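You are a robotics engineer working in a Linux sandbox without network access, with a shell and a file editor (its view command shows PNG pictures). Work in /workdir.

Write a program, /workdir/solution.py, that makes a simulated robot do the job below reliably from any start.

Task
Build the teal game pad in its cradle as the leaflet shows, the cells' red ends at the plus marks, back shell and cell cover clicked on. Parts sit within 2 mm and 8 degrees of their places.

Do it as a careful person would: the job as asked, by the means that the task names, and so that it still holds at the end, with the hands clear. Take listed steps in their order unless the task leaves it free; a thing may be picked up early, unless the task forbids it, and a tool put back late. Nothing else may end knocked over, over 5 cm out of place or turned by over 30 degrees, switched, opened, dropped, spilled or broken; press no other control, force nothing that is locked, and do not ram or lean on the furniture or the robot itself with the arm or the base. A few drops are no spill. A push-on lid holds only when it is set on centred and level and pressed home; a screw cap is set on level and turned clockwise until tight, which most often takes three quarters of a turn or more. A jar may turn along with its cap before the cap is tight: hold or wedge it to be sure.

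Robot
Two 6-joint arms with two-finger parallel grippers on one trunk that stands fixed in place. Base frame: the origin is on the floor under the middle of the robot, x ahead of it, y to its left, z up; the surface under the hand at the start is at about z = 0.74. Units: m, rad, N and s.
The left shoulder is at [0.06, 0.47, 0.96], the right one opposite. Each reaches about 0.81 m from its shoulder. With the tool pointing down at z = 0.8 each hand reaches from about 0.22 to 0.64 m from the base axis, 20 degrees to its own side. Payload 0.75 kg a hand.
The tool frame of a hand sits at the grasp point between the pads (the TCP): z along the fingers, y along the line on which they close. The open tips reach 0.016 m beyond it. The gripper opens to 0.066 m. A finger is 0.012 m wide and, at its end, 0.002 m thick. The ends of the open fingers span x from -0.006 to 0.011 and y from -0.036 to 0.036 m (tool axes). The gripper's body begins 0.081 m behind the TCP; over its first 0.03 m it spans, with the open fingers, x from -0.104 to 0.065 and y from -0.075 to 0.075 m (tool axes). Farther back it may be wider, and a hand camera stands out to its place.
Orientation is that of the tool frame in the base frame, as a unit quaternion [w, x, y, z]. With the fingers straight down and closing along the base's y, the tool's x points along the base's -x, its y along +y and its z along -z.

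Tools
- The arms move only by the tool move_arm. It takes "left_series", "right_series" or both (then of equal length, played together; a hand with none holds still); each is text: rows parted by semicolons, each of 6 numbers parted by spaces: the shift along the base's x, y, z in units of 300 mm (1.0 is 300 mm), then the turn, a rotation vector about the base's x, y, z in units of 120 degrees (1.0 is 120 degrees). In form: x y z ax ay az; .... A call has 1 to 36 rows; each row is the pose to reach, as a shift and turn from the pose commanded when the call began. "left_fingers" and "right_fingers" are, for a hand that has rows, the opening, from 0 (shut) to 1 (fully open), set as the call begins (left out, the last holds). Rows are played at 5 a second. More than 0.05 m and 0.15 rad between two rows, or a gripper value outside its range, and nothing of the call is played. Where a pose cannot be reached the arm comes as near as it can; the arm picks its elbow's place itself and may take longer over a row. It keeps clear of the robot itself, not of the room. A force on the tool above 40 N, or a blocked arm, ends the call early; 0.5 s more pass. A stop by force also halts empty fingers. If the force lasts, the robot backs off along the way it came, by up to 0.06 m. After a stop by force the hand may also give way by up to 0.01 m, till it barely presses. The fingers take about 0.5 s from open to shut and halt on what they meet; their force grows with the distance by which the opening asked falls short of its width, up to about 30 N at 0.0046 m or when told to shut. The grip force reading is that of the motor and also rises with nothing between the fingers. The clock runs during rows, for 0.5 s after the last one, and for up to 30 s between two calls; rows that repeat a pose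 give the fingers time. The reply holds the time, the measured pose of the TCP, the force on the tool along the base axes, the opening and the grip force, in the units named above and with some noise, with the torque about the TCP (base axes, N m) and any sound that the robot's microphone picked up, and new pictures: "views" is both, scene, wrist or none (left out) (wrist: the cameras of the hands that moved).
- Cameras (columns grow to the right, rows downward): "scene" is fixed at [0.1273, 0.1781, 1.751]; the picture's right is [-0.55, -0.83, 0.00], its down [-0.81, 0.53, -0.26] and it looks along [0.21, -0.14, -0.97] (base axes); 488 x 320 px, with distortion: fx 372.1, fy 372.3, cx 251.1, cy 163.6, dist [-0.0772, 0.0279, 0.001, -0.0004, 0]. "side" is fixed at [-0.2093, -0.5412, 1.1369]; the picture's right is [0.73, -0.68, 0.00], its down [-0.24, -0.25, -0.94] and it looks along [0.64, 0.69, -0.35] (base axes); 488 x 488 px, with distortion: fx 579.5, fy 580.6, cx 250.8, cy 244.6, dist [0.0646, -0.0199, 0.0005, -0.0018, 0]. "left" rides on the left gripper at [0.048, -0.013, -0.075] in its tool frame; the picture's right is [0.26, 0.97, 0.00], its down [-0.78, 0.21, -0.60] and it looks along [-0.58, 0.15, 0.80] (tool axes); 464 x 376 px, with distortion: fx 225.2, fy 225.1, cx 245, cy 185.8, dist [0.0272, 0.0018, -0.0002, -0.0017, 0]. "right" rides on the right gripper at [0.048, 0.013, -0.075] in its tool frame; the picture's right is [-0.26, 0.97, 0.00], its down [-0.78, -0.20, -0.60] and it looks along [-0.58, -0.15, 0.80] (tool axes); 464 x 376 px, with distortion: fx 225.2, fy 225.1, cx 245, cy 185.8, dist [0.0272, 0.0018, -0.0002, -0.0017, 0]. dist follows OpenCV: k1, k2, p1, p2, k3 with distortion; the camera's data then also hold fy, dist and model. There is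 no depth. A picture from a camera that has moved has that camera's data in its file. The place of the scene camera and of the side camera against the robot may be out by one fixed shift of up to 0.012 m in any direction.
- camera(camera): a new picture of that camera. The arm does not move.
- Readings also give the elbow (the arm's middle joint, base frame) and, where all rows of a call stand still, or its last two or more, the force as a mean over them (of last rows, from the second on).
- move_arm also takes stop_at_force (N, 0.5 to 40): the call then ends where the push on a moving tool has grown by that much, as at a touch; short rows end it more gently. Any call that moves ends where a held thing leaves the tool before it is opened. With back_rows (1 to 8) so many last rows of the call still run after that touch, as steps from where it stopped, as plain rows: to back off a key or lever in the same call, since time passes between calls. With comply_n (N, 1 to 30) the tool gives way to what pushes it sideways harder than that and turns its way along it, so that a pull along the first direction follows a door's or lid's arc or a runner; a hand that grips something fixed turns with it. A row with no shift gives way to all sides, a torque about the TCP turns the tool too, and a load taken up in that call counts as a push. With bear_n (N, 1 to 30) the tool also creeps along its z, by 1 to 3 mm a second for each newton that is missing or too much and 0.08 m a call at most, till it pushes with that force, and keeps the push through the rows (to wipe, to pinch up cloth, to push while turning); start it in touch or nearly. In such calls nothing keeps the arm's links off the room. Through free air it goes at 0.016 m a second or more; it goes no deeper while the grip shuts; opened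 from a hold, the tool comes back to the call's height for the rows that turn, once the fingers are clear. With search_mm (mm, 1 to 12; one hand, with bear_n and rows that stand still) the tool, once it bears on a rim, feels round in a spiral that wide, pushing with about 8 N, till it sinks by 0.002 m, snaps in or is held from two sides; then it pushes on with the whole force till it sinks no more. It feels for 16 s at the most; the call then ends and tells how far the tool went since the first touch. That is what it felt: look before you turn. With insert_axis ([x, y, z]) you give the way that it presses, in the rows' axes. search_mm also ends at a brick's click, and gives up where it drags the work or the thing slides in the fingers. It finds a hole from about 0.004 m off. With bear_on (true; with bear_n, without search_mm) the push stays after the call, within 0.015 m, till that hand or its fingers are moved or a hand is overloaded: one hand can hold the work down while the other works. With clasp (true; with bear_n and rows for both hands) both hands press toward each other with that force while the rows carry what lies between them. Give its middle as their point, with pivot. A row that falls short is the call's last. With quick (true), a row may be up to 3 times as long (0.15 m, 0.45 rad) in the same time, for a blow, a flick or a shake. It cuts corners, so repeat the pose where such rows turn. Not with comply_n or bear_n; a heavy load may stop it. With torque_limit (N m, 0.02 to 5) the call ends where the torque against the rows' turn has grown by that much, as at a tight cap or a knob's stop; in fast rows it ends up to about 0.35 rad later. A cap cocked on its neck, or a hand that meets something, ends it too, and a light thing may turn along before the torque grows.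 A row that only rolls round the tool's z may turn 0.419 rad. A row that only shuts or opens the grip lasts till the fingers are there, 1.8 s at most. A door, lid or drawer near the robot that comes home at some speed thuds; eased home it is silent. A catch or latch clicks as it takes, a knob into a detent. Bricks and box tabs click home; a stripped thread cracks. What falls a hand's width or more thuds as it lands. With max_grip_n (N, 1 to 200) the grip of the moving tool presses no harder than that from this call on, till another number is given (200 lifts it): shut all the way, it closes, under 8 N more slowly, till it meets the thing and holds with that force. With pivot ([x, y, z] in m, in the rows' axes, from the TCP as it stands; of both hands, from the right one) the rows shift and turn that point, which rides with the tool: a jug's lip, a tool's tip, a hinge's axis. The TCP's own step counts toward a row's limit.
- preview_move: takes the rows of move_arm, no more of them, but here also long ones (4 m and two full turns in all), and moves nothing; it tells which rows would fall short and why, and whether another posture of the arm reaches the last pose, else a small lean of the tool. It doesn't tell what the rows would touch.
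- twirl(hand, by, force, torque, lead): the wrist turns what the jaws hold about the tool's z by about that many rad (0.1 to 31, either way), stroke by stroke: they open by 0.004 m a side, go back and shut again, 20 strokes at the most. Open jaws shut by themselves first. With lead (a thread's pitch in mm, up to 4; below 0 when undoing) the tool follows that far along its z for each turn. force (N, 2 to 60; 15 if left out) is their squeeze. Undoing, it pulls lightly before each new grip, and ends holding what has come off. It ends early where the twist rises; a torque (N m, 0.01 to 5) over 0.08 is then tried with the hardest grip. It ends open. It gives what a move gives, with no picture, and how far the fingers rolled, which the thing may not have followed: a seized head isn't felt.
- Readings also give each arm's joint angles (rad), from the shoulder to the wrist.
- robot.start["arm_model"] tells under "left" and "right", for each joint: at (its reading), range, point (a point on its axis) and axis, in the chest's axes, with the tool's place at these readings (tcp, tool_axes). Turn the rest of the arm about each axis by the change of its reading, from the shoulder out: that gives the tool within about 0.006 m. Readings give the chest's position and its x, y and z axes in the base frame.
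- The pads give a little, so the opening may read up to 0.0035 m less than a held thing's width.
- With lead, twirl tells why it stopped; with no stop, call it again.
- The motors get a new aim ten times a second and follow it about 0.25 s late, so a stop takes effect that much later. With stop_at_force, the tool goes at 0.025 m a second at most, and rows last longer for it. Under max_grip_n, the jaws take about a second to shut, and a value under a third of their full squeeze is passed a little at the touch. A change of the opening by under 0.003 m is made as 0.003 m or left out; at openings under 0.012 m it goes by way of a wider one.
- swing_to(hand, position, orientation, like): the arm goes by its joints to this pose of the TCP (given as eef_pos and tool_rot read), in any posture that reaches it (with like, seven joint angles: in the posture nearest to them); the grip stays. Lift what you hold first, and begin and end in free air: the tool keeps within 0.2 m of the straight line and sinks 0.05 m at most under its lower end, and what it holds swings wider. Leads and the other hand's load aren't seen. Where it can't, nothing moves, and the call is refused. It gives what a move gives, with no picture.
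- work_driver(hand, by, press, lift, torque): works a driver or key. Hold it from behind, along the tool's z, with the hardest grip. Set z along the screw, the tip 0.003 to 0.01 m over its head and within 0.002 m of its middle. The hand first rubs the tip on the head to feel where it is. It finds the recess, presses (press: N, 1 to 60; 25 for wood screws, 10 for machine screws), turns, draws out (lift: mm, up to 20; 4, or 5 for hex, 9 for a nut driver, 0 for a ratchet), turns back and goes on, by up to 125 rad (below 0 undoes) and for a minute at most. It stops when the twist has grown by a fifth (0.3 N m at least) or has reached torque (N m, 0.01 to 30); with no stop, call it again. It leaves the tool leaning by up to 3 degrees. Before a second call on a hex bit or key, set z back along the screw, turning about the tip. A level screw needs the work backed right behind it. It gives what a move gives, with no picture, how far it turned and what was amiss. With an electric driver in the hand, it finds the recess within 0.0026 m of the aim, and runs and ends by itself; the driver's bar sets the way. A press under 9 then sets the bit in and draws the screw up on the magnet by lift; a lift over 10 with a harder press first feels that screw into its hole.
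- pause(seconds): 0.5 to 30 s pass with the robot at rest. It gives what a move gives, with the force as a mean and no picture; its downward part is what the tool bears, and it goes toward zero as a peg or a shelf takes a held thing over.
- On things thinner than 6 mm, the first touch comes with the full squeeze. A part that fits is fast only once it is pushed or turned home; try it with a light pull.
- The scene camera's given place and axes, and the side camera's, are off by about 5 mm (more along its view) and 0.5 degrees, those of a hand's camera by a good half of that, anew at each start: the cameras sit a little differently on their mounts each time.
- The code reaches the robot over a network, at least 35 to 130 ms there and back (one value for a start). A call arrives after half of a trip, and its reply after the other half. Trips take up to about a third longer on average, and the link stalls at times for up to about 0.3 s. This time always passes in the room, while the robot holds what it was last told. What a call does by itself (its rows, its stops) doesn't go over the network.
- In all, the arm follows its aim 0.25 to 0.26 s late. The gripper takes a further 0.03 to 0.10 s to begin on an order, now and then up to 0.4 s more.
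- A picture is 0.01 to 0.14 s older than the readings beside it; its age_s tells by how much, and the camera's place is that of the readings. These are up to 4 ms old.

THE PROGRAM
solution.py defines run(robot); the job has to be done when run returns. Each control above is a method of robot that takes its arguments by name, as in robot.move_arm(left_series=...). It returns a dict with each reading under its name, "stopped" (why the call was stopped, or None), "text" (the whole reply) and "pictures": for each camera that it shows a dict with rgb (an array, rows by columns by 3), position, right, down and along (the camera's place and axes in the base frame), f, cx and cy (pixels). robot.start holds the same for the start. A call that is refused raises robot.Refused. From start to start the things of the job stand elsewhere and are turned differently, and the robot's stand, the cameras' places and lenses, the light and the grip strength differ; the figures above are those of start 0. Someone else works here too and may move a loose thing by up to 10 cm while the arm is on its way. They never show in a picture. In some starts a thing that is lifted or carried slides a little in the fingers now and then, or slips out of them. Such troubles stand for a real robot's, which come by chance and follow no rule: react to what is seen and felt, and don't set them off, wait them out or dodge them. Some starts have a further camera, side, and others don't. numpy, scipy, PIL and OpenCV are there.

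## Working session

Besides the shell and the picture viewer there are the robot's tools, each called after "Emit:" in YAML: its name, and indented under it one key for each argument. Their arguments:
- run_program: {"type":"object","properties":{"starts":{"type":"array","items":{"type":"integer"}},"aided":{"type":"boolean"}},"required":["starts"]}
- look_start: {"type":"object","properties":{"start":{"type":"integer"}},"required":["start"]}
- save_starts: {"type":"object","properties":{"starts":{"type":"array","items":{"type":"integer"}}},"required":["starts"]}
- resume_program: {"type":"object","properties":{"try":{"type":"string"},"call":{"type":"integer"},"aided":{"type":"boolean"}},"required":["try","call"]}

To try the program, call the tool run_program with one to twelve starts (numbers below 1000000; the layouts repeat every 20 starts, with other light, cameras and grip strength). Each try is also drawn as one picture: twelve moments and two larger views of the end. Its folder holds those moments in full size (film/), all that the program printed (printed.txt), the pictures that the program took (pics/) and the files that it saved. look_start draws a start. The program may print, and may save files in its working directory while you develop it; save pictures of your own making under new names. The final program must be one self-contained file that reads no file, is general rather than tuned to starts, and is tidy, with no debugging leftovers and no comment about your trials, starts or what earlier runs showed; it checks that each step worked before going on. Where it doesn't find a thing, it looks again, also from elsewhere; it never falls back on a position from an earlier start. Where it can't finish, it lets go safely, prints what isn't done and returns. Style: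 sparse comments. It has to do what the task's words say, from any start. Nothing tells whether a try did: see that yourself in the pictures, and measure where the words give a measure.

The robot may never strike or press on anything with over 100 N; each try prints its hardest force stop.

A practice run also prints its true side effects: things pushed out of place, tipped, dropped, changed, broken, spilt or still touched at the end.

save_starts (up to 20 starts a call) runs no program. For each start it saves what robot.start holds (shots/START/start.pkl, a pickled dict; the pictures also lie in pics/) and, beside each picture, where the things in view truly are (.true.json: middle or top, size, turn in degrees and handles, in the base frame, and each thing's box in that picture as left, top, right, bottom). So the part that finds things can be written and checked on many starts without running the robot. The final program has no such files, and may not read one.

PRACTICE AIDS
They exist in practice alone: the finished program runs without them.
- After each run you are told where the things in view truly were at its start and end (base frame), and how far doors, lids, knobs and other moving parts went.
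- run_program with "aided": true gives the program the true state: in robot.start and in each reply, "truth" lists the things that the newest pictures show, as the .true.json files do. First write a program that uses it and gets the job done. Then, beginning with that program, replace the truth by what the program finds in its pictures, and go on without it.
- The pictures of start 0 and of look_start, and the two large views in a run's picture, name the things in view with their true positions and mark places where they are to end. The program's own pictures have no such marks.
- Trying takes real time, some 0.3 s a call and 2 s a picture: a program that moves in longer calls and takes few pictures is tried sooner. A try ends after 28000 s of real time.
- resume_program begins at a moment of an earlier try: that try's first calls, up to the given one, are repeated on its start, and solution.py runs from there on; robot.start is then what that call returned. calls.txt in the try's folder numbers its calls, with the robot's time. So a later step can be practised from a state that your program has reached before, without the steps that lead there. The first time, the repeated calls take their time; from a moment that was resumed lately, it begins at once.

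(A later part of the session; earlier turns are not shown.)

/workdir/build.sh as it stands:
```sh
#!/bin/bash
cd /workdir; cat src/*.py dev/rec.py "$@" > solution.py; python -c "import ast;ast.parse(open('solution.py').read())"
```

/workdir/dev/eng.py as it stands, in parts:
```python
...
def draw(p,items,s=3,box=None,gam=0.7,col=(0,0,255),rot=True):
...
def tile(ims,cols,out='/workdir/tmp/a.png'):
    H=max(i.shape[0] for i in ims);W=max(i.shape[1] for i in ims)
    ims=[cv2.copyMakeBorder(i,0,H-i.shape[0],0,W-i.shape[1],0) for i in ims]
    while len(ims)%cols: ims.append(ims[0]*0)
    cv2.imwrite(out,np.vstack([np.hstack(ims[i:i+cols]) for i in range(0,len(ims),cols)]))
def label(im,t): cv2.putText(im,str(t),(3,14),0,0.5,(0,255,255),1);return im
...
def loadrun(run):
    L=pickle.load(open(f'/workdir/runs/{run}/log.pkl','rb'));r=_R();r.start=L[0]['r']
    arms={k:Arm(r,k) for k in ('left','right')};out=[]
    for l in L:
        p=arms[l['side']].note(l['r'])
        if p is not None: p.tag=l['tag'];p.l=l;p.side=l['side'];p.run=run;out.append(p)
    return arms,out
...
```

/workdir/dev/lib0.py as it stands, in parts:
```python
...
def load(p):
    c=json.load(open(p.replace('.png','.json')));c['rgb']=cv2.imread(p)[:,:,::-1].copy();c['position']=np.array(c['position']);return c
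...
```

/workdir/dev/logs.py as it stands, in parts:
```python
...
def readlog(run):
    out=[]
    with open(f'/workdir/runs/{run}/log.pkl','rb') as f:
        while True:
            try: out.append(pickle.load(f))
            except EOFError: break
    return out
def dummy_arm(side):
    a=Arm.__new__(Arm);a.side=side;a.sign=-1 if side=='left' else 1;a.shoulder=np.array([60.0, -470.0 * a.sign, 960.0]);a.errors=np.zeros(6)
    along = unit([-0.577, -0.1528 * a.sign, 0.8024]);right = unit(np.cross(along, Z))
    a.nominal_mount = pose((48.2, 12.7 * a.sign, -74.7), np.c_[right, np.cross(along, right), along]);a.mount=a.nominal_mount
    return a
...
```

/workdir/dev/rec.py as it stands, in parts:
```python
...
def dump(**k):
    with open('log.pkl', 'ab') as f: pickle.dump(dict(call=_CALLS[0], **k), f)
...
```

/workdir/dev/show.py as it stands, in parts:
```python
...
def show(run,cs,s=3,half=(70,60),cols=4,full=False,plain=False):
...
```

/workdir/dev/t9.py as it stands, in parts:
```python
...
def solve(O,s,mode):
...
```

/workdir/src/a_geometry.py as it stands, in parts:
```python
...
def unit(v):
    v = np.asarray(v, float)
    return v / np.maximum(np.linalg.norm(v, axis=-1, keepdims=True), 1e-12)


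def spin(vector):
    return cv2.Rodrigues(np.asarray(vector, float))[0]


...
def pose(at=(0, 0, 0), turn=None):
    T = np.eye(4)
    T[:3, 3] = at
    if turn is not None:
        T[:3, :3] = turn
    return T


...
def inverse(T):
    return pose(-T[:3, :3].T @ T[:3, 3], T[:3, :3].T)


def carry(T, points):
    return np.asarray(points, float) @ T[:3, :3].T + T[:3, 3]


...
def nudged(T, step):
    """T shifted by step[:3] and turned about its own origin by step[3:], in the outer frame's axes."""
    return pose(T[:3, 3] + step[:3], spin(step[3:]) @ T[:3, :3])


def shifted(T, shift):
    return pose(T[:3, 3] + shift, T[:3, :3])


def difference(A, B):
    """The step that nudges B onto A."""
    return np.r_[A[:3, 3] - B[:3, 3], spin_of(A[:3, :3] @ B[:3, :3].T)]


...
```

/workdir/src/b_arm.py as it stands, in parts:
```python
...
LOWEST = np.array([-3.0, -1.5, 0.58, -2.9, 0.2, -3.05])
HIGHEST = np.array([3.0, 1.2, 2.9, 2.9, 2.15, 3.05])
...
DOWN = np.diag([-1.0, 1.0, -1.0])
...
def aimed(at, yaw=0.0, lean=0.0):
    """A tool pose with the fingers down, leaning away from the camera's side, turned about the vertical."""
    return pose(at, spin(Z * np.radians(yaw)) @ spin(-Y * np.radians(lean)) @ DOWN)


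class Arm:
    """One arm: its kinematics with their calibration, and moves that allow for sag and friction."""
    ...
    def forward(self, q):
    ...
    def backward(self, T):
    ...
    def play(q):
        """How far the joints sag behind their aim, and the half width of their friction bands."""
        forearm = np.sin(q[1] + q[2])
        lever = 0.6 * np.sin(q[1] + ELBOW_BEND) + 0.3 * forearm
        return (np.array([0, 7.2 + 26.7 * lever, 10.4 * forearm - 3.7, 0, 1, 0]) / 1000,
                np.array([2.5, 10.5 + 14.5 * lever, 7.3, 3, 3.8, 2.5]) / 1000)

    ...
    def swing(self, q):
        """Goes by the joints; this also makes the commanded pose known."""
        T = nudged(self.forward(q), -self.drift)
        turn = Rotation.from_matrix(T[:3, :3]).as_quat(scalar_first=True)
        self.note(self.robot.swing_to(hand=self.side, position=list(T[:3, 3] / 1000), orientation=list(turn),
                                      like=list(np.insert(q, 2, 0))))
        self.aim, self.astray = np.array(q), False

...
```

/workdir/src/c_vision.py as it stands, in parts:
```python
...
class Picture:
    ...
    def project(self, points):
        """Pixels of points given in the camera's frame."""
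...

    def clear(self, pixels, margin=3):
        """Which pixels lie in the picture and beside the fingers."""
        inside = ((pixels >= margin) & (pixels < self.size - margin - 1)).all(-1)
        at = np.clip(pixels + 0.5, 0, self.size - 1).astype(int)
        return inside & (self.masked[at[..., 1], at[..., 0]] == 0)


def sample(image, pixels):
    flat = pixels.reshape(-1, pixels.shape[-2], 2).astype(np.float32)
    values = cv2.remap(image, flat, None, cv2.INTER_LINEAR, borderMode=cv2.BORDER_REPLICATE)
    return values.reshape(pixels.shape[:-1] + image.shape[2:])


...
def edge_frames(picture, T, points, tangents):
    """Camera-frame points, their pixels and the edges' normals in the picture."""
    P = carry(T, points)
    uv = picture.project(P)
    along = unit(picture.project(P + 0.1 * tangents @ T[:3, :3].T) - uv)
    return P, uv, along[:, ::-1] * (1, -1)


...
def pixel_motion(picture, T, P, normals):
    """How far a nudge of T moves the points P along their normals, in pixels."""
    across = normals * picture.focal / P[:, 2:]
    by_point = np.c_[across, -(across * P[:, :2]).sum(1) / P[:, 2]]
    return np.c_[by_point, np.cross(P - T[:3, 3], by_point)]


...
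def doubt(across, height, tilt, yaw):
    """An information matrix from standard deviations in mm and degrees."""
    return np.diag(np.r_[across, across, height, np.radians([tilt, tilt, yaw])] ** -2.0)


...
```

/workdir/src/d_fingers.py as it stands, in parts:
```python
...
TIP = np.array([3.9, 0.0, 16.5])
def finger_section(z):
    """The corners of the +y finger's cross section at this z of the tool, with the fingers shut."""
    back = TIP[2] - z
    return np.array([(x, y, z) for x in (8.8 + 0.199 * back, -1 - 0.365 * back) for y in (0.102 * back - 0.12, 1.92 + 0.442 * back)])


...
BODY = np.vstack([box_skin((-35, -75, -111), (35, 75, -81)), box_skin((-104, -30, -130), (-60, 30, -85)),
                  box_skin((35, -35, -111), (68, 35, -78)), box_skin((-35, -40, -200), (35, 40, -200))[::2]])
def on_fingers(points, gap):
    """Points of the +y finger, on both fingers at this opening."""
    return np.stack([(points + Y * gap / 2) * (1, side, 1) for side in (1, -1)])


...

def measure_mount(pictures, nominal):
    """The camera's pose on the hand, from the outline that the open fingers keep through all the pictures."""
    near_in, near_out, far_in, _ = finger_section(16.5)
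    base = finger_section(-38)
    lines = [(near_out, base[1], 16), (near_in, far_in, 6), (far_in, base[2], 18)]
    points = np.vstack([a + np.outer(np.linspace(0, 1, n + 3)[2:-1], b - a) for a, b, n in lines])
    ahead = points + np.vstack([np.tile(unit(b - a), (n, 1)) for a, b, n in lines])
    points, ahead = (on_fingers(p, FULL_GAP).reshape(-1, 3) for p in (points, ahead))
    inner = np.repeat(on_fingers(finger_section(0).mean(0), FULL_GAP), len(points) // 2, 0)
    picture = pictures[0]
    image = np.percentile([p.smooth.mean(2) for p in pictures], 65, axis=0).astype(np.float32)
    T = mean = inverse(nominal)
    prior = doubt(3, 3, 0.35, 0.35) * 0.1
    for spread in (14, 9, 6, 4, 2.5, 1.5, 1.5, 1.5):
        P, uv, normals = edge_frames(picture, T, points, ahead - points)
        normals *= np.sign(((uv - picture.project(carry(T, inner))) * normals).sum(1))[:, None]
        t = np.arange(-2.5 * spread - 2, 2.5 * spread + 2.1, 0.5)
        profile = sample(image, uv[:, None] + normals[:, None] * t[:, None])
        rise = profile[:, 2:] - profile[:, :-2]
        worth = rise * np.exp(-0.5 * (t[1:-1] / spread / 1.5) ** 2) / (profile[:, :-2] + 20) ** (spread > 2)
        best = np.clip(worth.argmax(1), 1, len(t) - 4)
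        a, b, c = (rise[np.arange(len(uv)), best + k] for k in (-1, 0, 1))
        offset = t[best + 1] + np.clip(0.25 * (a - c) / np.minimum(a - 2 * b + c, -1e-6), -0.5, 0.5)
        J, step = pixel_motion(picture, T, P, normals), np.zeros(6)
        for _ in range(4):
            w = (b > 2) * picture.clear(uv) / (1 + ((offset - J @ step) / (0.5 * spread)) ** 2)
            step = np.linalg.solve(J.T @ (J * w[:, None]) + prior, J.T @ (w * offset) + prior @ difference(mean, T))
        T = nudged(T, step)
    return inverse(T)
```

View /workdir/tmp/a.png

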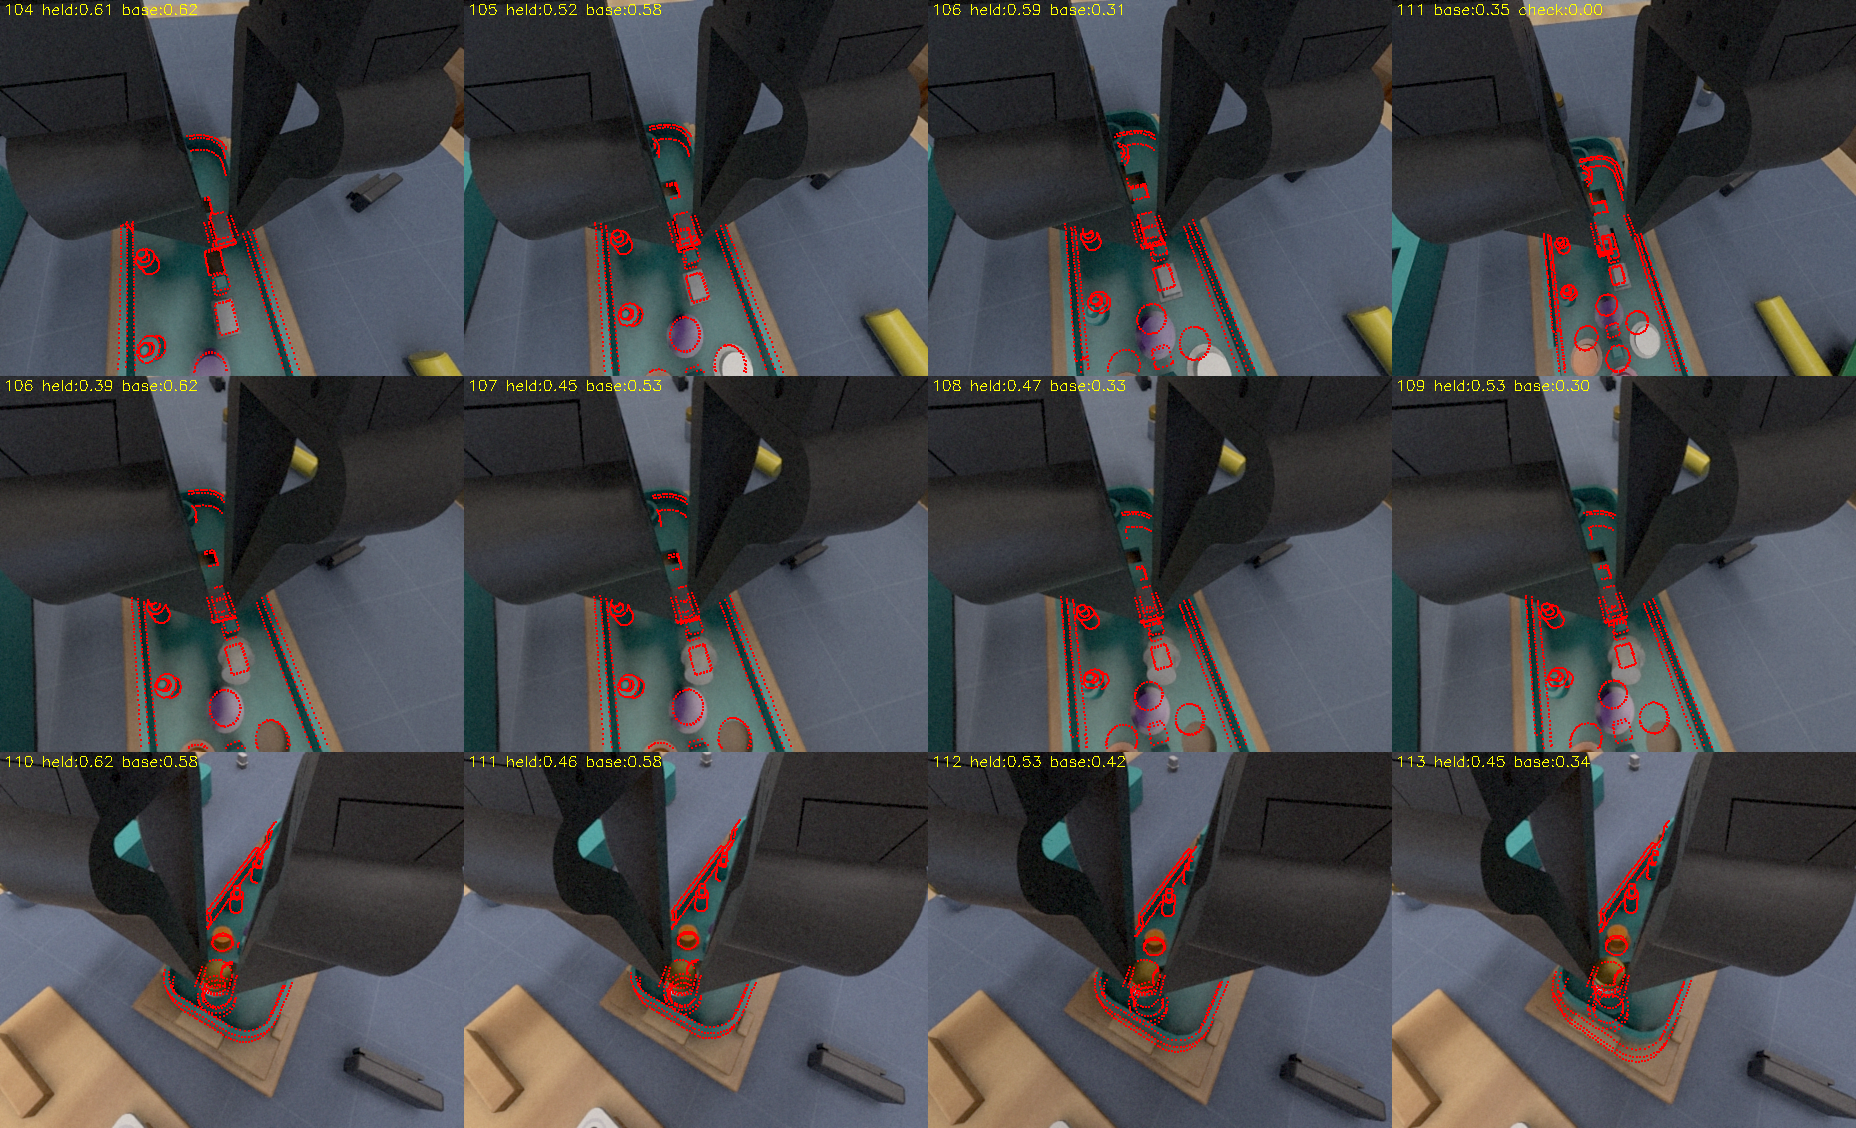

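```bash
cd /workdir
cat dev/e5.py | head -50; cat dev/t17.py; cat dev/t20.py
```

```text
SHELL={0:(.432,.14),1:(.475,.002),2:(.49,.063),3:(.486,-.038),4:(.479,.012),5:(.481,.003),6:(.365,-.008),7:(.489,-.012),8:(.425,-.046),9:(.423,.096),10:(.535,.052),11:(.419,.054),12:(.477,.017),13:(.523,.066),14:(.519,.06),15:(.424,.09),16:(.49,.07),17:(.442,.104),18:(.487,.009),19:(.478,-.052)}
def run(robot):
    import os,pickle,time
    t0=time.time()
    s=int(os.getcwd().split('start')[-1].split('_')[0]);log=[]
    arms=[Arm(robot,k) for k in ('left','right')]
    def ok(q): return (q>=LOWEST).all() and (q<=HIGHEST).all()
    def rec(a,tag,good=True):
        if not good: print('short',tag,[v for k,v in a.reply.items() if 'reach' in k],a.reply['stopped']);a.swing(a.q)
        log.append(dict(tag=tag,side=a.side,aim=a.aim,want=a.want,r={k:v for k,v in a.reply.items() if k!='text'}))
    def go(a,T,tag,**kw):
        a.want=a.joints_for(T)
        if not ok(a.want): print('not ok',tag,a.want.round(2));return
        rec(a,tag,a.follow(a.arc(a.want),look=tag!='move',**kw))
    home=lambda a:aimed((270,-330*a.sign,960))
    for a in arms: a.swing(a.joints_for(home(a)))
    c=np.r_[np.array(SHELL[s%20])*1000,755]
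    for a in arms:
        y=-a.sign
        for x,yy,lean in ((270,330,-15),(270,90,-15),(420,90,-10),(420,330,-10),(540,330,5),(520,130,10)):
            go(a,aimed((x,y*yy,925),0,lean),'survey')
        radial=np.degrees(np.arctan2(*(c-a.shoulder)[1::-1]))
        for roll,lean,side,dist in ((-160,20,0,150),(-85,0,20,170),(-20,-15,-15,140),(50,10,0,210),(100,0,-20,150),(165,10,15,180)):
            for extra in range(0,40,3):
                R=spin(Z*np.radians(radial))@spin(-Y*np.radians(lean+extra))@spin(X*np.radians(side))@spin(Z*np.radians(roll))@DOWN
                T=pose(c-R@(unit([-.36,.1*y,.93])*dist+a.mount[:3,3]),R)
                q=a.joints_for(T)
                if ok(q) and q[2]>.7: break
            T[2,3]=max(T[2,3],815)
            go(a,T,'shell')
        go(a,aimed((330,y*100,900),0,-20),'move')
        for gap in (66,44,24,8):
            rec(a,'finger',a.play_rows([a.aim]*3,opening=gap,look=True))
        a.play_rows([a.aim],opening=66)
        if s%20 in (6,11,9,8) and a.side=='left':
            b={6:(484,-40,760),11:(535,-4,760)}.get(s%20,c+[125,0,5])
            for roll in (-165,-110,-55,0,55,110,165):
                for extra in range(0,40,3):
                    R=spin(Z*np.radians(radial))@spin(-Y*np.radians(extra))@spin(Z*np.radians(roll))@DOWN
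                    T=pose(b-R@(unit([-.36,.1*y,.93])*165+a.mount[:3,3]),R)
                    q=a.joints_for(T)
                    if ok(q) and q[2]>.65: break
                T[2,3]=max(T[2,3],825)
                go(a,T,'back')
        go(a,home(a),'move')
    pickle.dump(log,open('log.pkl','wb'))
    print('real',round(time.time()-t0),'sim',a.reply['clock'])
exec(open('eng.py').read());exec(open('models.py').read())
from lib0 import SHELL
exec(open('shellfit.py').read().split("if __name__")[0].split("\n",1)[1])
spar=pickle.load(open('../tmp/shellpar.pkl','rb'));spar.update(W=60,fl=2.4,cr=16.5,wall=2.6,H=10.5,kx=43,ks=14.5,cx=43,mx=12,my=-10,rx=74.5,px=16,py=19.5,nx=46,ky=0,ry=0);SH=mk(spar)
OUT=pickle.load(open('../tmp/cal.pkl','rb'))
def calibrated(s):
    arms,V=loadrun(f'009_start{s}');ss=[]
    for k,a in arms.items(): a.mount=measure_mount([p for p in V if p.side==k and p.tag=='survey'],a.nominal_mount)
    for p in V: mask_fingers(p,p.arm.mount,p.gap);p.pose=p.arm.tool_at(p.q)@p.arm.mount
    for o in OUT[s]:
        p=V[o['j']]
        if o['sc']>.5: ss.append(fit(p,SH,p.pose@o['T'],doubt(30,30,10,10),(1.5,1,.8)))
    S,=calibrate(list(arms.values()),[(turned(Z,-90,np.r_[np.array(SHELL[s%20])*1000,754.5]),doubt(30,1.5,.1,2),ss)])
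    for p in V: p.pose=p.arm.tool_at(p.q)@p.arm.mount
    return arms,V,S
if __name__=='__main__':
    m,par=MODELS['back'];par.update(W=60,cr=16.5,h=21.4,z0=0,oy=-3,ox=0);sh=m(par);obs=[];ims=[]
    for s in (26,28,29,31):
        arms,V,S=calibrated(s);print(s,S[:3,3],heading(S))
        Vb=[p for p in V if p.tag=='back'];E=turned(Z,-90,S[:3,3]*(1,1,0)+(125,0,740))
        best=max((sweep(p,sh,E@turned(Z,a),70) for p in Vb[2:5] for a in range(-20,21,4)),key=lambda a:a[0])[1];G=[]
        for p in Vb:
            T=sweep(p,sh,best,8)[1];g=fit(p,sh,T,doubt(5,5,1,3),(5,3,2,1.5,1,.8));print(round(g.support,2),g.count,g.pose[:3,3],round(heading(g.pose),1))
            if g.support>.4: G.append(g)
        for g in G:
            p=g.picture;B=inverse(p.pose);A=both(B[:3,:3]);M=turned(Z,heading(g.pose),g.pose[:3,3]*(1,1,0)+Z*740)
            obs.append([p,B@g.pose,(B@M,A@doubt(10,2,.2,5)@A.T)])
    par=fitpar(m,par,[k for k in par if k not in('L','z0')],obs,(4,3,3,2,2,1.5,1.5,1.2,1,1,.8,.8),sig=1.5);savepar('back',par)
    tile([draw(o[0],[(m(par),o[1])] if i%2 else [],1.3) for i,o in enumerate(obs[::2][:9])],3)
exec(open('eng.py').read())
from lib0 import SHELL
def truth_things(truth):
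    out=[]
    for t in truth:
        n=t['name'];c=np.array(t['centre'])*1000
        k=next((KEYS[c_] for c_ in KEYS if c_ in n and 'round' in n),None) or next((v for w,v in dict(menu=MENU,cross=CROSS,motor=MOTOR,shoulder=SHOULDER,square=SQUARE,narrow=NARROW,cell=CELL,board=BOARD).items() if w in n),None)
        if k is None: continue
        T=turned(Z,t['yaw'],c)@turned(Y,90) if k is CELL else turned(Z,t['yaw'],c)@pose(-k.shape.middle)
        out.append(Thing(k,T))
    return out
def truth_of(s):
    return json.load(open(f'/workdir/shots/{s%20}/pics/000_scene.true.json'))['things']
if __name__=='__main__':
    arms,_=loadrun('009_start20');arms=list(arms.values())
    t0=time.time()
    for st in STEPS: print(st.kind.name,len(st.kind.grasps[0]),end='; ')
    print(time.time()-t0)
    for s in map(int,sys.argv[1:]):
        S=turned(Z,-90,np.r_[np.array(SHELL[s])*1000,754.3]);th=truth_things(truth_of(s))+[Thing(FRONT,S),Thing(CRADLE,S),Thing(BACK,shifted(S,(130,0,-12.8))),Thing(COVER,turned(Z,30,(300,250,740))),Thing(CELL,turned(Y,90,(300,-30,747)))]
        row=[]
        for st in STEPS:
            c=[t for t in th if t.kind is st.kind and t.step is None]
            if not c: row.append(st.kind.name[:4]+':none');continue
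            b=min((best_transfer(arms,th,t,S@st.seat) for t in c),key=lambda o:o.cost)
            row.append(f"{st.kind.name[:4]}:{b.arm.side[0]}{b.cost:.0f}/{angle(b.put[:3,2],-Z)*np.sign(b.put[2,0]+1e-9):.0f}");b.thing.pose=S@st.seat;b.thing.step=st
        print(s,' '.join(row),round(time.time()-t0))
```

```bash
cd /workdir && cat > dev/t27.py <<'E'
exec(open('/workdir/dev/logs.py').read())
ims=[]
for s in (21,23,28):
    arms,P=loadrun(f'009_start{s}');S=[p for p in P if p.tag=='survey'];print(len(S),[(p.side[0],*p.pose[:3,3].round(0)) for p in S] if s==21 else '')
    for k in (1,3,8,10): ims.append(label(draw(S[k],[],1,gam=1),f'{s} {k}'))
tile(ims,4)
E
python3 dev/t27.py
```

```text
12 [('l', np.float64(243.0), np.float64(316.0), np.float64(1010.0)), ('l', np.float64(243.0), np.float64(76.0), np.float64(1011.0)), ('l', np.float64(386.0), np.float64(77.0), np.float64(1006.0)), ('l', np.float64(386.0), np.float64(317.0), np.float64(1008.0)), ('l', np.float64(485.0), np.float64(316.0), np.float64(995.0)), ('l', np.float64(459.0), np.float64(114.0), np.float64(989.0)), ('r', np.float64(241.0), np.float64(-317.0), np.float64(1009.0)), ('r', np.float64(242.0), np.float64(-77.0), np.float64(1007.0)), ('r', np.float64(384.0), np.float64(-77.0), np.float64(1006.0)), ('r', np.float64(385.0), np.float64(-318.0), np.float64(1007.0)), ('r', np.float64(485.0), np.float64(-317.0), np.float64(996.0)), ('r', np.float64(459.0), np.float64(-118.0), np.float64(991.0))]
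12 
12 
```

View /workdir/tmp/a.png

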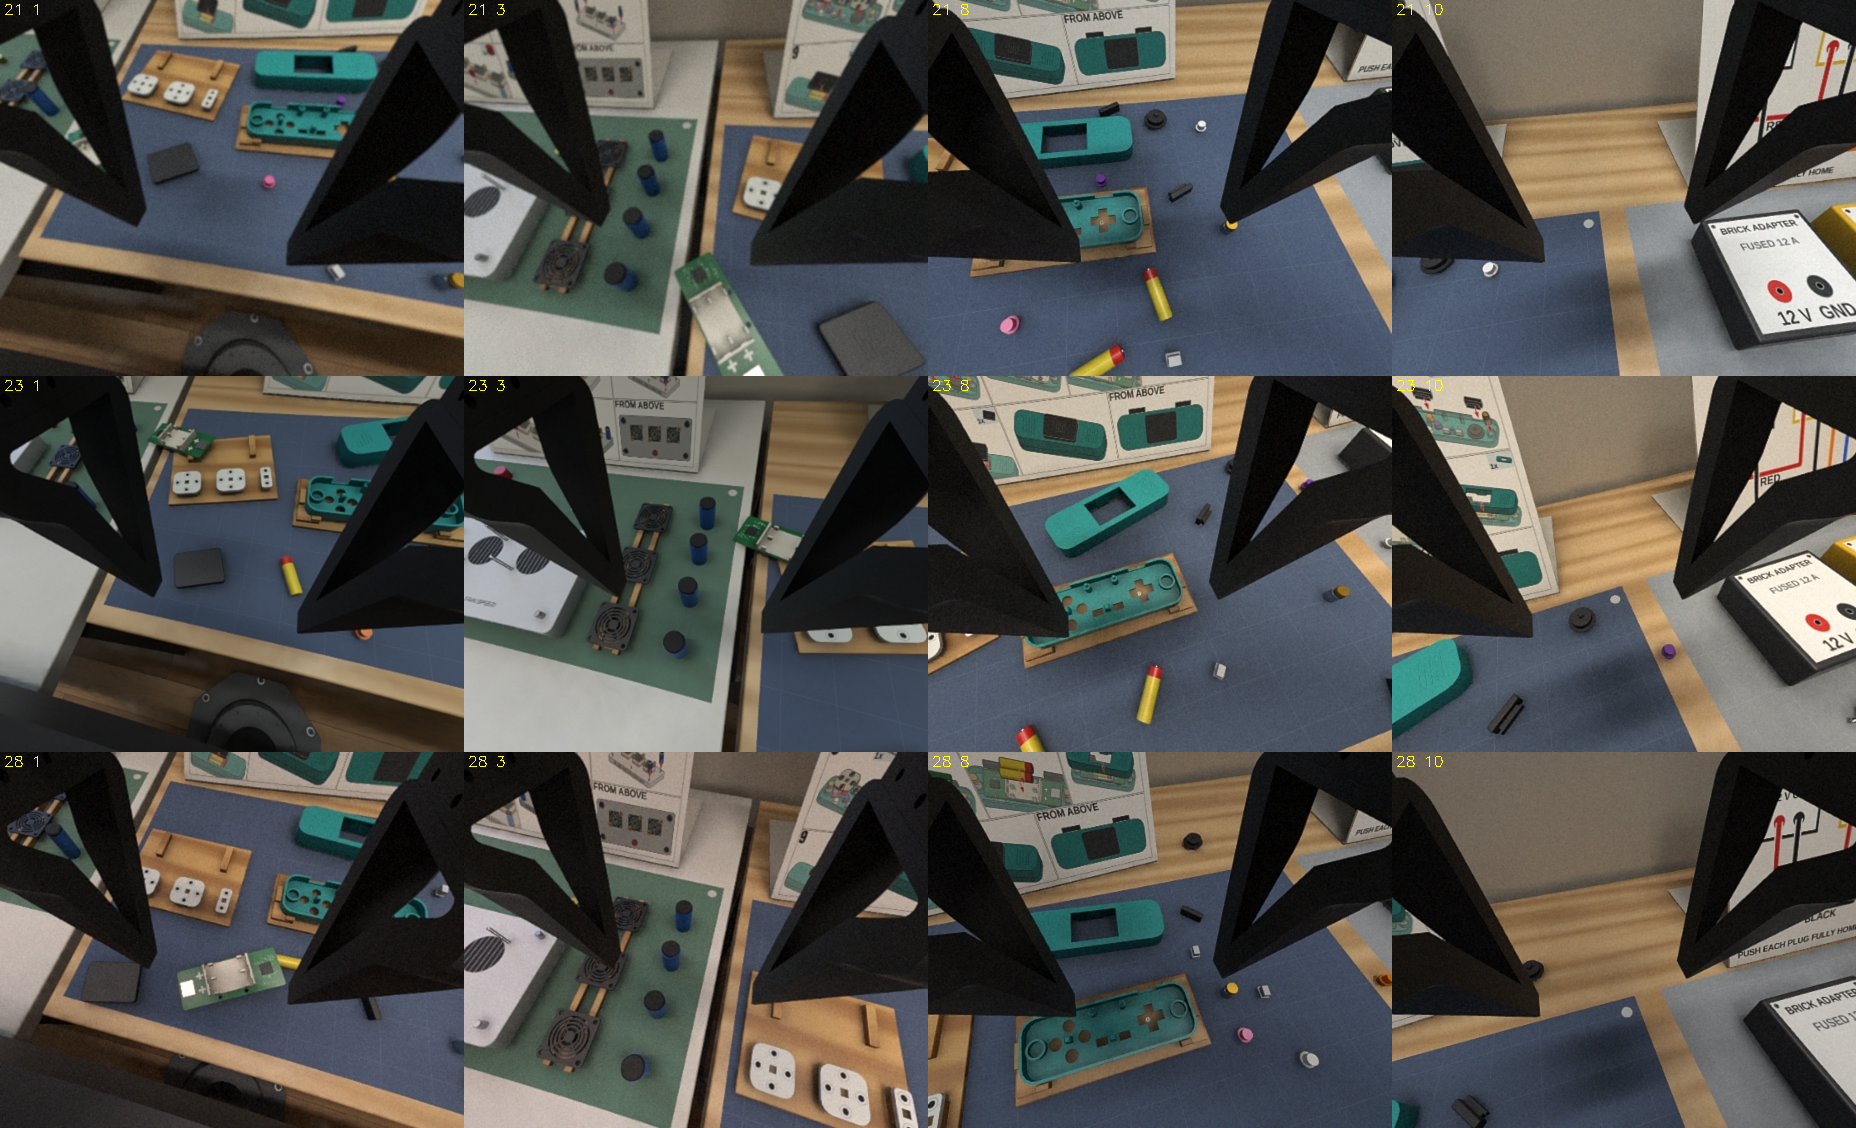

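```bash
cd /workdir && cat > dev/t28.py <<'E'
exec(open('/workdir/dev/logs.py').read())
R=[]
for s in (20,26,28,29):
    L=readlog(f'010_start{s}');calls={l['call']:l for l in L if l['what']=='call'}
    for l in L:
        if l['what']=='follow' and l['seen'] and 32<l['call']<105 and not calls[l['call']]['reply']['stopped']:
            a=dummy_arm(l['side']);r=calls[l['call']]['reply'];q=l['q'];here=a.forward(q)
            J=np.array([difference(T,here) for T in a.forward(q+1e-5*np.eye(6))]).T*1e5;J[:3]/=1000
            tau=-J.T@np.r_[r[l['side']+'_force'],r[l['side']+'_ft_torque']]
            R.append(np.r_[tau,l['aim']+a.play(q)[0]-q,a.play(q)[1],r[l['side']+'_force'][2],l['free']])
R=np.array(R);print(len(R))
for j in range(6):
    A=np.c_[R[:,6+j],np.ones(len(R))];c=np.linalg.lstsq(np.c_[R[:,j],np.ones(len(R))],R[:,6+j],rcond=None)[0]
    print(j,'k',np.linalg.lstsq(A,R[:,j],rcond=None)[0],'inv',1/c[0],'corr',np.corrcoef(R[:,j],R[:,6+j])[0,1].round(2),'tau sd',R[:,j].std().round(2))
o=np.argsort(R[:,7]);print(np.c_[R[o,7]*1000,R[o,1],R[o,13]*1000][::7].T.round(1))
o=np.argsort(R[:,8]);print(np.c_[R[o,8]*1000,R[o,2]][::7].T.round(1))
E
python3 dev/t28.py | sed 's/  */ /g'
cat > dev/x3.py <<'E'


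def run(robot):
    a=Arm(robot,'right');l=Arm(robot,'left');l.swing(l.backward(aimed((270,330,960))))
    scale=np.repeat([300,np.radians(120)],3);out=[]
    for y in (40,-100,-250,-420):
        for yaw,lean in ((0,0),(90,0),(180,0),(0,-20),(180,-20),(180,20),(90,-20)):
            lean_=spin(-Y*np.radians(lean))
            T=pose((330,y,830),lean_@spin(Z*np.radians(yaw-(20 if yaw==180 and y>-470 else 0)))@DOWN);q=a.backward(T)
            if (q<LOWEST).any() or (q>HIGHEST).any(): out.append((y,yaw,lean,'no'));continue
            try: a.swing(q)
            except robot.Refused as e: out.append((y,yaw,lean,str(e)[:60]));continue
            rows=[(0,0,-60,0,0,0)]+[(-5*k,0,-60,0,0,0) for k in range(1,36)]
            r=robot.preview_move(right_series=';'.join(' '.join('%.5f'%x for x in np.array(v)/scale) for v in rows))
            out.append((y,yaw,lean,T,r['text']))
    pickle.dump(out,open('out.pkl','wb'))
E
./build.sh dev/x3.py
```

```text
216
0 k [33.71 0.02] inv 460.95870275888865 corr 0.27 tau sd 0.31
1 k [48.8 -0.01] inv 124.7679787964966 corr 0.63 tau sd 1.63
2 k [62.54 -0.15] inv 474.29829273082004 corr 0.36 tau sd 1.3
3 k [ 0.66 -0.01] inv 2187.187449343842 corr 0.02 tau sd 0.12
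4 k [47.92 -0.11] inv 350.1537920545209 corr 0.37 tau sd 0.92
5 k [ 0.03 -0. ] inv 1080.1253065426224 corr 0.01 tau sd 0.03
[[-54. -26.4 -24.5 -23.5 -22.4 -20.4 -18.8 -16.2 -9.5 0. 8.3 13.5 16. 17.3 18. 18.4 19.3 20. 20.7 21.3 21.7 22.4 22.9 23.9 25. 25.3 26.4 27.9 29.4 31.8 34.7]
 [ -1.7 -0.1 -1. -1.3 -1.1 -1.1 -0.9 -0.1 -0.1 -0.1 1.1 0.8 -0.5 -0.6 -0.9 -0.6 0.1 1.3 0.8 0.9 0.3 3. 1.3 0.6 -0.2 -0.6 0.7 1.5 1.3 1. 2.1]
 [ 22. 20.4 21.7 20.9 19.7 16.9 19.9 22.4 22.3 20.3 20.4 22.4 20.6 22.6 22.8 21.9 20.2 20.2 22.7 21. 23. 20.9 23.1 20.1 21.3 22. 22.3 22.4 22.3 19.6 22. ]]
[[-17.3 -11.3 -9.5 -8. -6.6 -6. -5.3 -4.1 -3. -2.3 -1.6 -0.8 -0. 0.2 0.6 1.3 2.3 2.9 3.9 4.7 5.3 5.9 6.8 7.5 8.1 8.6 9.3 10. 11.5 12.8 15.2]
 [ -1.2 -1.2 -0.9 -0.6 -2. 0.8 -0.6 -0.7 -2.3 -0.7 -1.1 -0.9 0.7 1.1 -2.4 -1.1 -0.1 -1. -1.9 1.1 1.3 -0.9 1. 0.5 0.5 0.3 0.2 0.6 0.8 0.6 0.7]]
```

Emit:
run_program:
  starts: [6]

```text
start 6: the program ran to its end; ended at 56 s after 51 calls; force stops 0; side effects: none; picture: runs/012_start6/film.png
truly, at the start (base frame, m): orange round key middle [0.422, -0.152, 0.747], turned 145.0 degrees; purple round key middle [0.45, 0.078, 0.747], turned -12.0 degrees; white round key middle [0.372, -0.145, 0.747], turned -45.0 degrees; pink round key middle [0.2, 0.021, 0.747], turned 91.0 degrees; cross key middle [0.41, -0.201, 0.749], turned -11.0 degrees; menu key middle [0.226, -0.242, 0.747], turned -143.0 degrees; menu key middle [0.228, -0.325, 0.747], turned -57.0 degrees; shoulder key middle [0.283, -0.037, 0.747], turned -165.0 degrees; rumble motor middle [0.261, -0.221, 0.752], turned 52.0 degrees; shoulder key middle [0.299, -0.285, 0.747], turned -89.0 degrees; rumble motor middle [0.314, -0.181, 0.752], turned -169.0 degrees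; square contact pad middle [0.363, 0.267, 0.756], turned -90.0 degrees; square contact pad middle [0.363, 0.201, 0.756], turned -90.0 degrees; narrow contact pad middle [0.363, 0.149, 0.756], turned 0.0 degrees; circuit board middle [0.468, 0.166, 0.757], turned 83.0 degrees; pad cell middle [0.229, 0.068, 0.747], turned -56.0 degrees
truly, at the end (base frame, m): orange round key middle [0.422, -0.152, 0.747], turned 145.0 degrees; purple round key middle [0.45, 0.078, 0.747], turned -12.0 degrees; white round key middle [0.372, -0.145, 0.747], turned -45.0 degrees; pink round key middle [0.2, 0.021, 0.747], turned 91.0 degrees; cross key middle [0.41, -0.201, 0.749], turned -11.0 degrees; menu key middle [0.226, -0.242, 0.747], turned -143.0 degrees; menu key middle [0.228, -0.325, 0.747], turned -57.0 degrees; shoulder key middle [0.283, -0.037, 0.747], turned -165.0 degrees; rumble motor middle [0.261, -0.221, 0.752], turned 52.0 degrees; shoulder key middle [0.299, -0.285, 0.747], turned -89.0 degrees; rumble motor middle [0.314, -0.181, 0.752], turned -169.0 degrees; square contact pad middle [0.363, 0.267, 0.756], turned -90.0 degrees; square contact pad middle [0.363, 0.201, 0.756], turned -90.0 degrees; narrow contact pad middle [0.363, 0.149, 0.756], turned 0.0 degrees; circuit board middle [0.468, 0.166, 0.757], turned 83.0 degrees; pad cell middle [0.229, 0.068, 0.747], turned -56.0 degrees
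```

```bash
cd /workdir && cat > dev/t29.py <<'E'
exec(open('/workdir/dev/logs.py').read())
import re
O=pickle.load(open('runs/012_start6/out.pkl','rb'));print(O[0][4][:600])
a=dummy_arm('right')
for o in O:
    if len(o)==4: print(o);continue
    m=re.search(r'rows? (\d+)[^;]{0,12}?: ([a-z][^;]*)',o[4]);T=o[3]
    if not m: print(o[:3],'all fine');continue
    n=int(m.group(1));U=shifted(T,(-5*(n-1),0,-60));B=carry(U,BODY);k=B[:,0].argmin();w=carry(U,[0,0,-200])
    print(o[:3],'x',U[0,3],m.group(2)[:45],'| body',B[k].round(0),'wrist',w.round(0))
E
python3 dev/t29.py | sed 's/  */ /g'
```

```text
right hand would fall short: row 27, 28, 29, 30, 31, 32, 33, 34, 35, 36 (row 27: the arm would meet the robot's body; short by 0.006 m and 0.0 rad; no clear posture reaches the last pose from here)
(40, 0, 0) x 200.0 the arm would meet the robot's body | body [132. 5. 881.] wrist [200. 40. 970.]
(40, 90, 0) x 230.0 the arm would meet the robot's body | body [155. 75. 881.] wrist [230. 40. 970.]
(40, 180, 0) x 220.0 the arm would meet the robot's body | body [112. 47. 900.] wrist [220. 40. 970.]
(40, 0, -20, 'no')
(40, 180, -20, 'no')
(40, 180, 20) x 310.0 the arm would meet the robot's body | body [164. 47. 855.] wrist [242. 40. 958.]
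(40, 90, -20, 'no')
(-100, 0, 0) x 200.0 the arm would meet the robot's body | body [ 132. -135. 881.] wrist [ 200. -100. 970.]
(-100, 90, 0) x 230.0 the arm would meet the robot's body | body [155. -65. 881.] wrist [ 230. -100. 970.]
(-100, 180, 0) x 220.0 the arm would meet the robot's body | body [112. -93. 900.] wrist [ 220. -100. 970.]
(-100, 0, -20) x 185.0 the arm would meet the robot's body | body [ 148. -135. 867.] wrist [ 253. -100. 958.]
(-100, 180, -20) x 200.0 the arm would meet the robot's body | body [128. -93. 887.] wrist [ 268. -100. 958.]
(-100, 180, 20) x 310.0 the arm would meet the robot's body | body [164. -93. 855.] wrist [ 242. -100. 958.]
(-100, 90, -20) x 215.0 the arm would meet the robot's body | body [172. -65. 872.] wrist [ 283. -100. 958.]
(-250, 0, 0) x 200.0 the arm would meet the robot's body | body [ 132. -285. 881.] wrist [ 200. -250. 970.]
(-250, 90, 0) x 230.0 the arm would meet the robot's body | body [ 155. -215. 881.] wrist [ 230. -250. 970.]
(-250, 180, 0) x 220.0 the arm would meet the robot's body | body [ 112. -243. 900.] wrist [ 220. -250. 970.]
(-250, 0, -20) x 185.0 the arm would meet the robot's body | body [ 148. -285. 867.] wrist [ 253. -250. 958.]
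(-250, 180, -20) x 200.0 the arm would meet the robot's body | body [ 128. -243. 887.] wrist [ 268. -250. 958.]
(-250, 180, 20) x 310.0 the arm would meet the robot's body | body [ 164. -243. 855.] wrist [ 242. -250. 958.]
(-250, 90, -20) x 215.0 the arm would meet the robot's body | body [ 172. -215. 872.] wrist [ 283. -250. 958.]
(-420, 0, 0) x 220.0 the arm would meet the robot's body | body [ 152. -455. 881.] wrist [ 220. -420. 970.]
(-420, 90, 0) x 240.0 the arm would meet the robot's body | body [ 165. -385. 881.] wrist [ 240. -420. 970.]
(-420, 180, 0) x 255.0 the arm would meet the robot's body | body [ 147. -413. 900.] wrist [ 255. -420. 970.]
(-420, 0, -20) x 185.0 the arm would meet the robot's body | body [ 148. -455. 867.] wrist [ 253. -420. 958.]
(-420, 180, -20) x 200.0 the arm would meet the robot's body | body [ 128. -413. 887.] wrist [ 268. -420. 958.]
(-420, 180, 20) x 310.0 the arm would meet the robot's body | body [ 164. -413. 855.] wrist [ 242. -420. 958.]
(-420, 90, -20) x 215.0 the arm would meet the robot's body | body [ 172. -385. 872.] wrist [ 283. -420. 958.]
```

```bash
cd /workdir && python3 - <<'E'
s=open('src/d_fingers.py').read()
i=s.index('def measure_mount')
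s=s[:i]+'''def finger_outline(gap):
    """Points on the edges of the fingers that the camera sees against the room, their directions, and a point inside."""
    near_in, near_out, far_in, _ = finger_section(TIP[2])
    base = finger_section(-38)
    lines = [(near_out, base[1], 16), (near_in, far_in, 8), (far_in, base[2], 18)]
    points = np.vstack([np.linspace(a, b, n + 3)[2:-1] for a, b, n in lines])
    ahead = points + np.vstack([np.tile(unit(b - a), (n, 1)) for a, b, n in lines])
    inner = np.tile(finger_section(0).mean(0), (len(points), 1))
    points, ahead, inner = (on_fingers(p, gap).reshape(-1, 3) for p in (points, ahead, inner))
    return points, ahead - points, inner


def measure_mount(pictures, nominal):
    """The camera's pose on the hand, from the outlines of the fingers at several openings."""
    views = []
    for _, group in itertools.groupby(sorted(pictures, key=lambda p: p.gap), key=lambda p: round(p.gap / 6)):
        group = list(group)
        image = np.percentile([p.smooth.mean(2) for p in group], 65, axis=0).astype(np.float32)
        views.append((image, *finger_outline(np.mean([p.gap for p in group]))))
    camera = pictures[0]
    T = mean = inverse(nominal)
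    prior = doubt(3, 3, 0.35, 0.35) * 0.1
    for spread in (14, 9, 6, 4, 2.5, 1.5, 1.5, 1.5):
        rows = []
        for image, points, tangents, inner in views if spread < 8 else views[-1:]:
            P, uv, normals = edge_frames(camera, T, points, tangents)
            normals *= np.sign(((uv - camera.project(carry(T, inner))) * normals).sum(1))[:, None]
            t = np.arange(-2.5 * spread - 2, 2.5 * spread + 2.1, 0.5)
            profile = sample(image, uv[:, None] + normals[:, None] * t[:, None])
            rise = profile[:, 2:] - profile[:, :-2]
            worth = rise * np.exp(-0.5 * (t[1:-1] / spread / 1.5) ** 2) / (profile[:, :-2] + 20) ** (spread > 2)
            best = np.clip(worth.argmax(1), 1, len(t) - 4)
            a, b, c = (rise[np.arange(len(uv)), best + k] for k in (-1, 0, 1))
            offset = t[best + 1] + np.clip(0.25 * (a - c) / np.minimum(a - 2 * b + c, -1e-6), -0.5, 0.5)
            rows.append(np.c_[offset, (b > 2) & camera.framed(uv), pixel_motion(camera, T, P, normals)])
        rows, step = np.vstack(rows), np.zeros(6)
        offset, usable, J = rows[:, 0], rows[:, 1], rows[:, 2:]
        for _ in range(4):
            w = usable / (1 + ((offset - J @ step) / (0.5 * spread)) ** 2)
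            step = np.linalg.solve(J.T @ (J * w[:, None]) + prior, J.T @ (w * offset) + prior @ difference(mean, T))
        T = nudged(T, step)
    trace('mount', w.mean(), difference(inverse(T), nominal) * [1, 1, 1, 57, 57, 57])  # dev
    return inverse(T)
'''
open('src/d_fingers.py','w').write(s)
s=open('src/c_vision.py').read()
s=s.replace('''    def clear(self, pixels, margin=3):
        """Which pixels lie in the picture and beside the fingers."""
        inside = ((pixels >= margin) & (pixels < self.size - margin - 1)).all(-1)
        at = np.clip(pixels + 0.5, 0, self.size - 1).astype(int)
        return inside & (self.masked[at[..., 1], at[..., 0]] == 0)
''','''    def framed(self, pixels, margin=3):
        return ((pixels >= margin) & (pixels < self.size - margin - 1)).all(-1)

    def clear(self, pixels, margin=3):
        """Which pixels lie in the picture and beside the fingers."""
        at = np.clip(pixels + 0.5, 0, self.size - 1).astype(int)
        return self.framed(pixels, margin) & (self.masked[at[..., 1], at[..., 0]] == 0)
''')
open('src/c_vision.py','w').write(s)
E
cat > dev/t30.py <<'E'
exec(open('/workdir/dev/logs.py').read())
trace=lambda *a:print(*a[1:],end=' ')
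ims=[]
for s in (20,21,22,23,24,25,26,28,29,31):
    arms,V=loadrun(f'009_start{s}')
    for k,a in arms.items():
        F=[p for p in V if p.side==k and p.tag=='finger'];S=[p for p in V if p.side==k and p.tag=='survey']
        m1=measure_mount(S,a.nominal_mount);print('|',end='');m=measure_mount(S+F[1:],a.nominal_mount);print(s,k,(carry(inverse(m),TIP)-carry(inverse(m1),TIP)).round(2))
        if s in(20,23,26):
            for p in F[2:]:
                tip=p.project(carry(inverse(m),TIP));ims.append(draw(p,[p.project(carry(inverse(m),finger_outline(p.gap)[0]))],3,np.r_[tip-(60,30),tip+(60,70)]))
tile(ims,4)
E
python3 dev/t30.py | sed 's/  */ /g; s/\(0\.[0-9][0-9]\)[0-9]*/\1/g'
```

```text
0.89 [-4.04 3.4 3.7 -0.08 0.11 -0.4 ] |0.87 [-3.94 3.57 3.64 -0.04 0.06 -0.33] 20 left [-0.06 -0.04 0.07]
0.93 [ 2.36 -0.25 -1.19 0.13 0.04 -0.13] |0.89 [ 2.44 -0.54 -1.26 0.02 0.01 -0.23] 20 right [ 0.03 -0.02 0.06]
0.89 [-3.12 -1.9 -0.06 -0.08 -0.02 0.08] |0.81 [-3.28 -2. 0.02 -0.14 0.06 0.03] 21 left [-0.04 0.06 -0.11]
0.91 [-2.6 2.86 0.5 0.12 0.15 -0.09] |0.84 [-2.61 2.79 0.52 0.08 0.15 -0.1 ] 21 right [-0.01 0.01 -0.02]
0.90 [-0. -0.82 2.26 -0.03 -0.2 -0.12] |0.88 [ 0.01 -0.93 2.08 -0.08 -0.12 -0.17] 22 left [-0.03 0.04 0.19]
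0.90 [ 0.29 -1.09 0.8 -0.3 -0.24 0.09] |0.90 [ 0.42 -1.15 0.75 -0.32 -0.28 0.06] 22 right [ 0.03 -0. 0.09]
0.93 [ 2.58 2.54 -3.16 -0.21 0.09 -0.08] |0.90 [ 2.54 2.69 -3.24 -0.18 0.14 -0.03] 23 left [-0.05 0.01 0.04]
0.91 [-0.92 -1.06 0.32 0.45 0.14 0.17] |0.90 [-0.83 -1.31 0.26 0.35 0.11 0.1 ] 23 right [ 0.03 -0.02 0.06]
0.90 [ 2.06 -3.67 2.75 0. 0.04 -0.17] |0.85 [ 2.08 -3.55 2.79 0.05 0.03 -0.13] 24 left [-0.01 0.02 -0.05]
0.91 [-1.38 1.13 1.24 0.01 -0.07 -0.04] |0.91 [-1.42 1.12 1.24 0.03 -0.02 -0.05] 24 right [ 0.04 0.04 -0.02]
0.90 [ 1.25 -0.7 -3.35 -0.38 0.16 -0.18] |0.87 [ 1.17 -0.33 -3.36 -0.25 0.24 -0.07] 25 left [-0.07 0.06 -0.06]
0.88 [-0.44 1.27 1.83 0.14 -0.12 0. ] |0.90 [-0.41 1.17 1.97 0.11 -0.17 -0.02] 25 right [ 0.03 0.01 -0.13]
0.93 [ 1.77 -3.79 -1.76 -0.16 0.18 -0.29] |0.83 [ 1.73 -3.6 -1.65 -0.08 0.19 -0.24] 26 left [-0.01 0.04 -0.14]
0.90 [-2.35 -0.81 2.79 0.07 -0.08 0.27] |0.87 [-2.39 -0.94 2.81 0.04 -0.06 0.23] 26 right [ 0.05 0.01 -0.05]
0.94 [ 4.15 -0.38 -4.12 0.31 0.17 -0.2 ] |0.90 [ 4.19 -0.25 -4.19 0.35 0.19 -0.15] 28 left [-0.03 0.01 0.06]
0.92 [-1.81 -0.03 -1.78 -0.2 -0.01 0.21] |0.90 [-1.85 -0.15 -1.97 -0.25 0.07 0.17] 28 right [ 0.03 -0.01 0.15]
0.93 [ 0.58 0.34 0.04 -0.19 -0.01 -0.19] |0.87 [ 0.57 0.47 0.06 -0.18 0.02 -0.15] 29 left [-0.07 0.03 -0.03]
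0.86 [-5.29 -0.82 5.15 0.17 -0.24 0.12] |0.89 [-5.24 -1.02 5.23 0.07 -0.26 0.06] 29 right [ 0. 0.07 -0.06]
0.94 [ 4.85 -4.19 -1.88 -0.31 -0.19 -0.05] |0.85 [ 4.8 -3.8 -1.92 -0.17 -0.13 0.08] 31 left [-0.05 0.04 -0.04]
0.93 [ 2.9 0.08 -3.12 0.18 -0.46 0.03] |0.93 [ 2.88 -0.03 -3.14 0.13 -0.42 0.01] 31 right [0.03 0.03 0. ]
```

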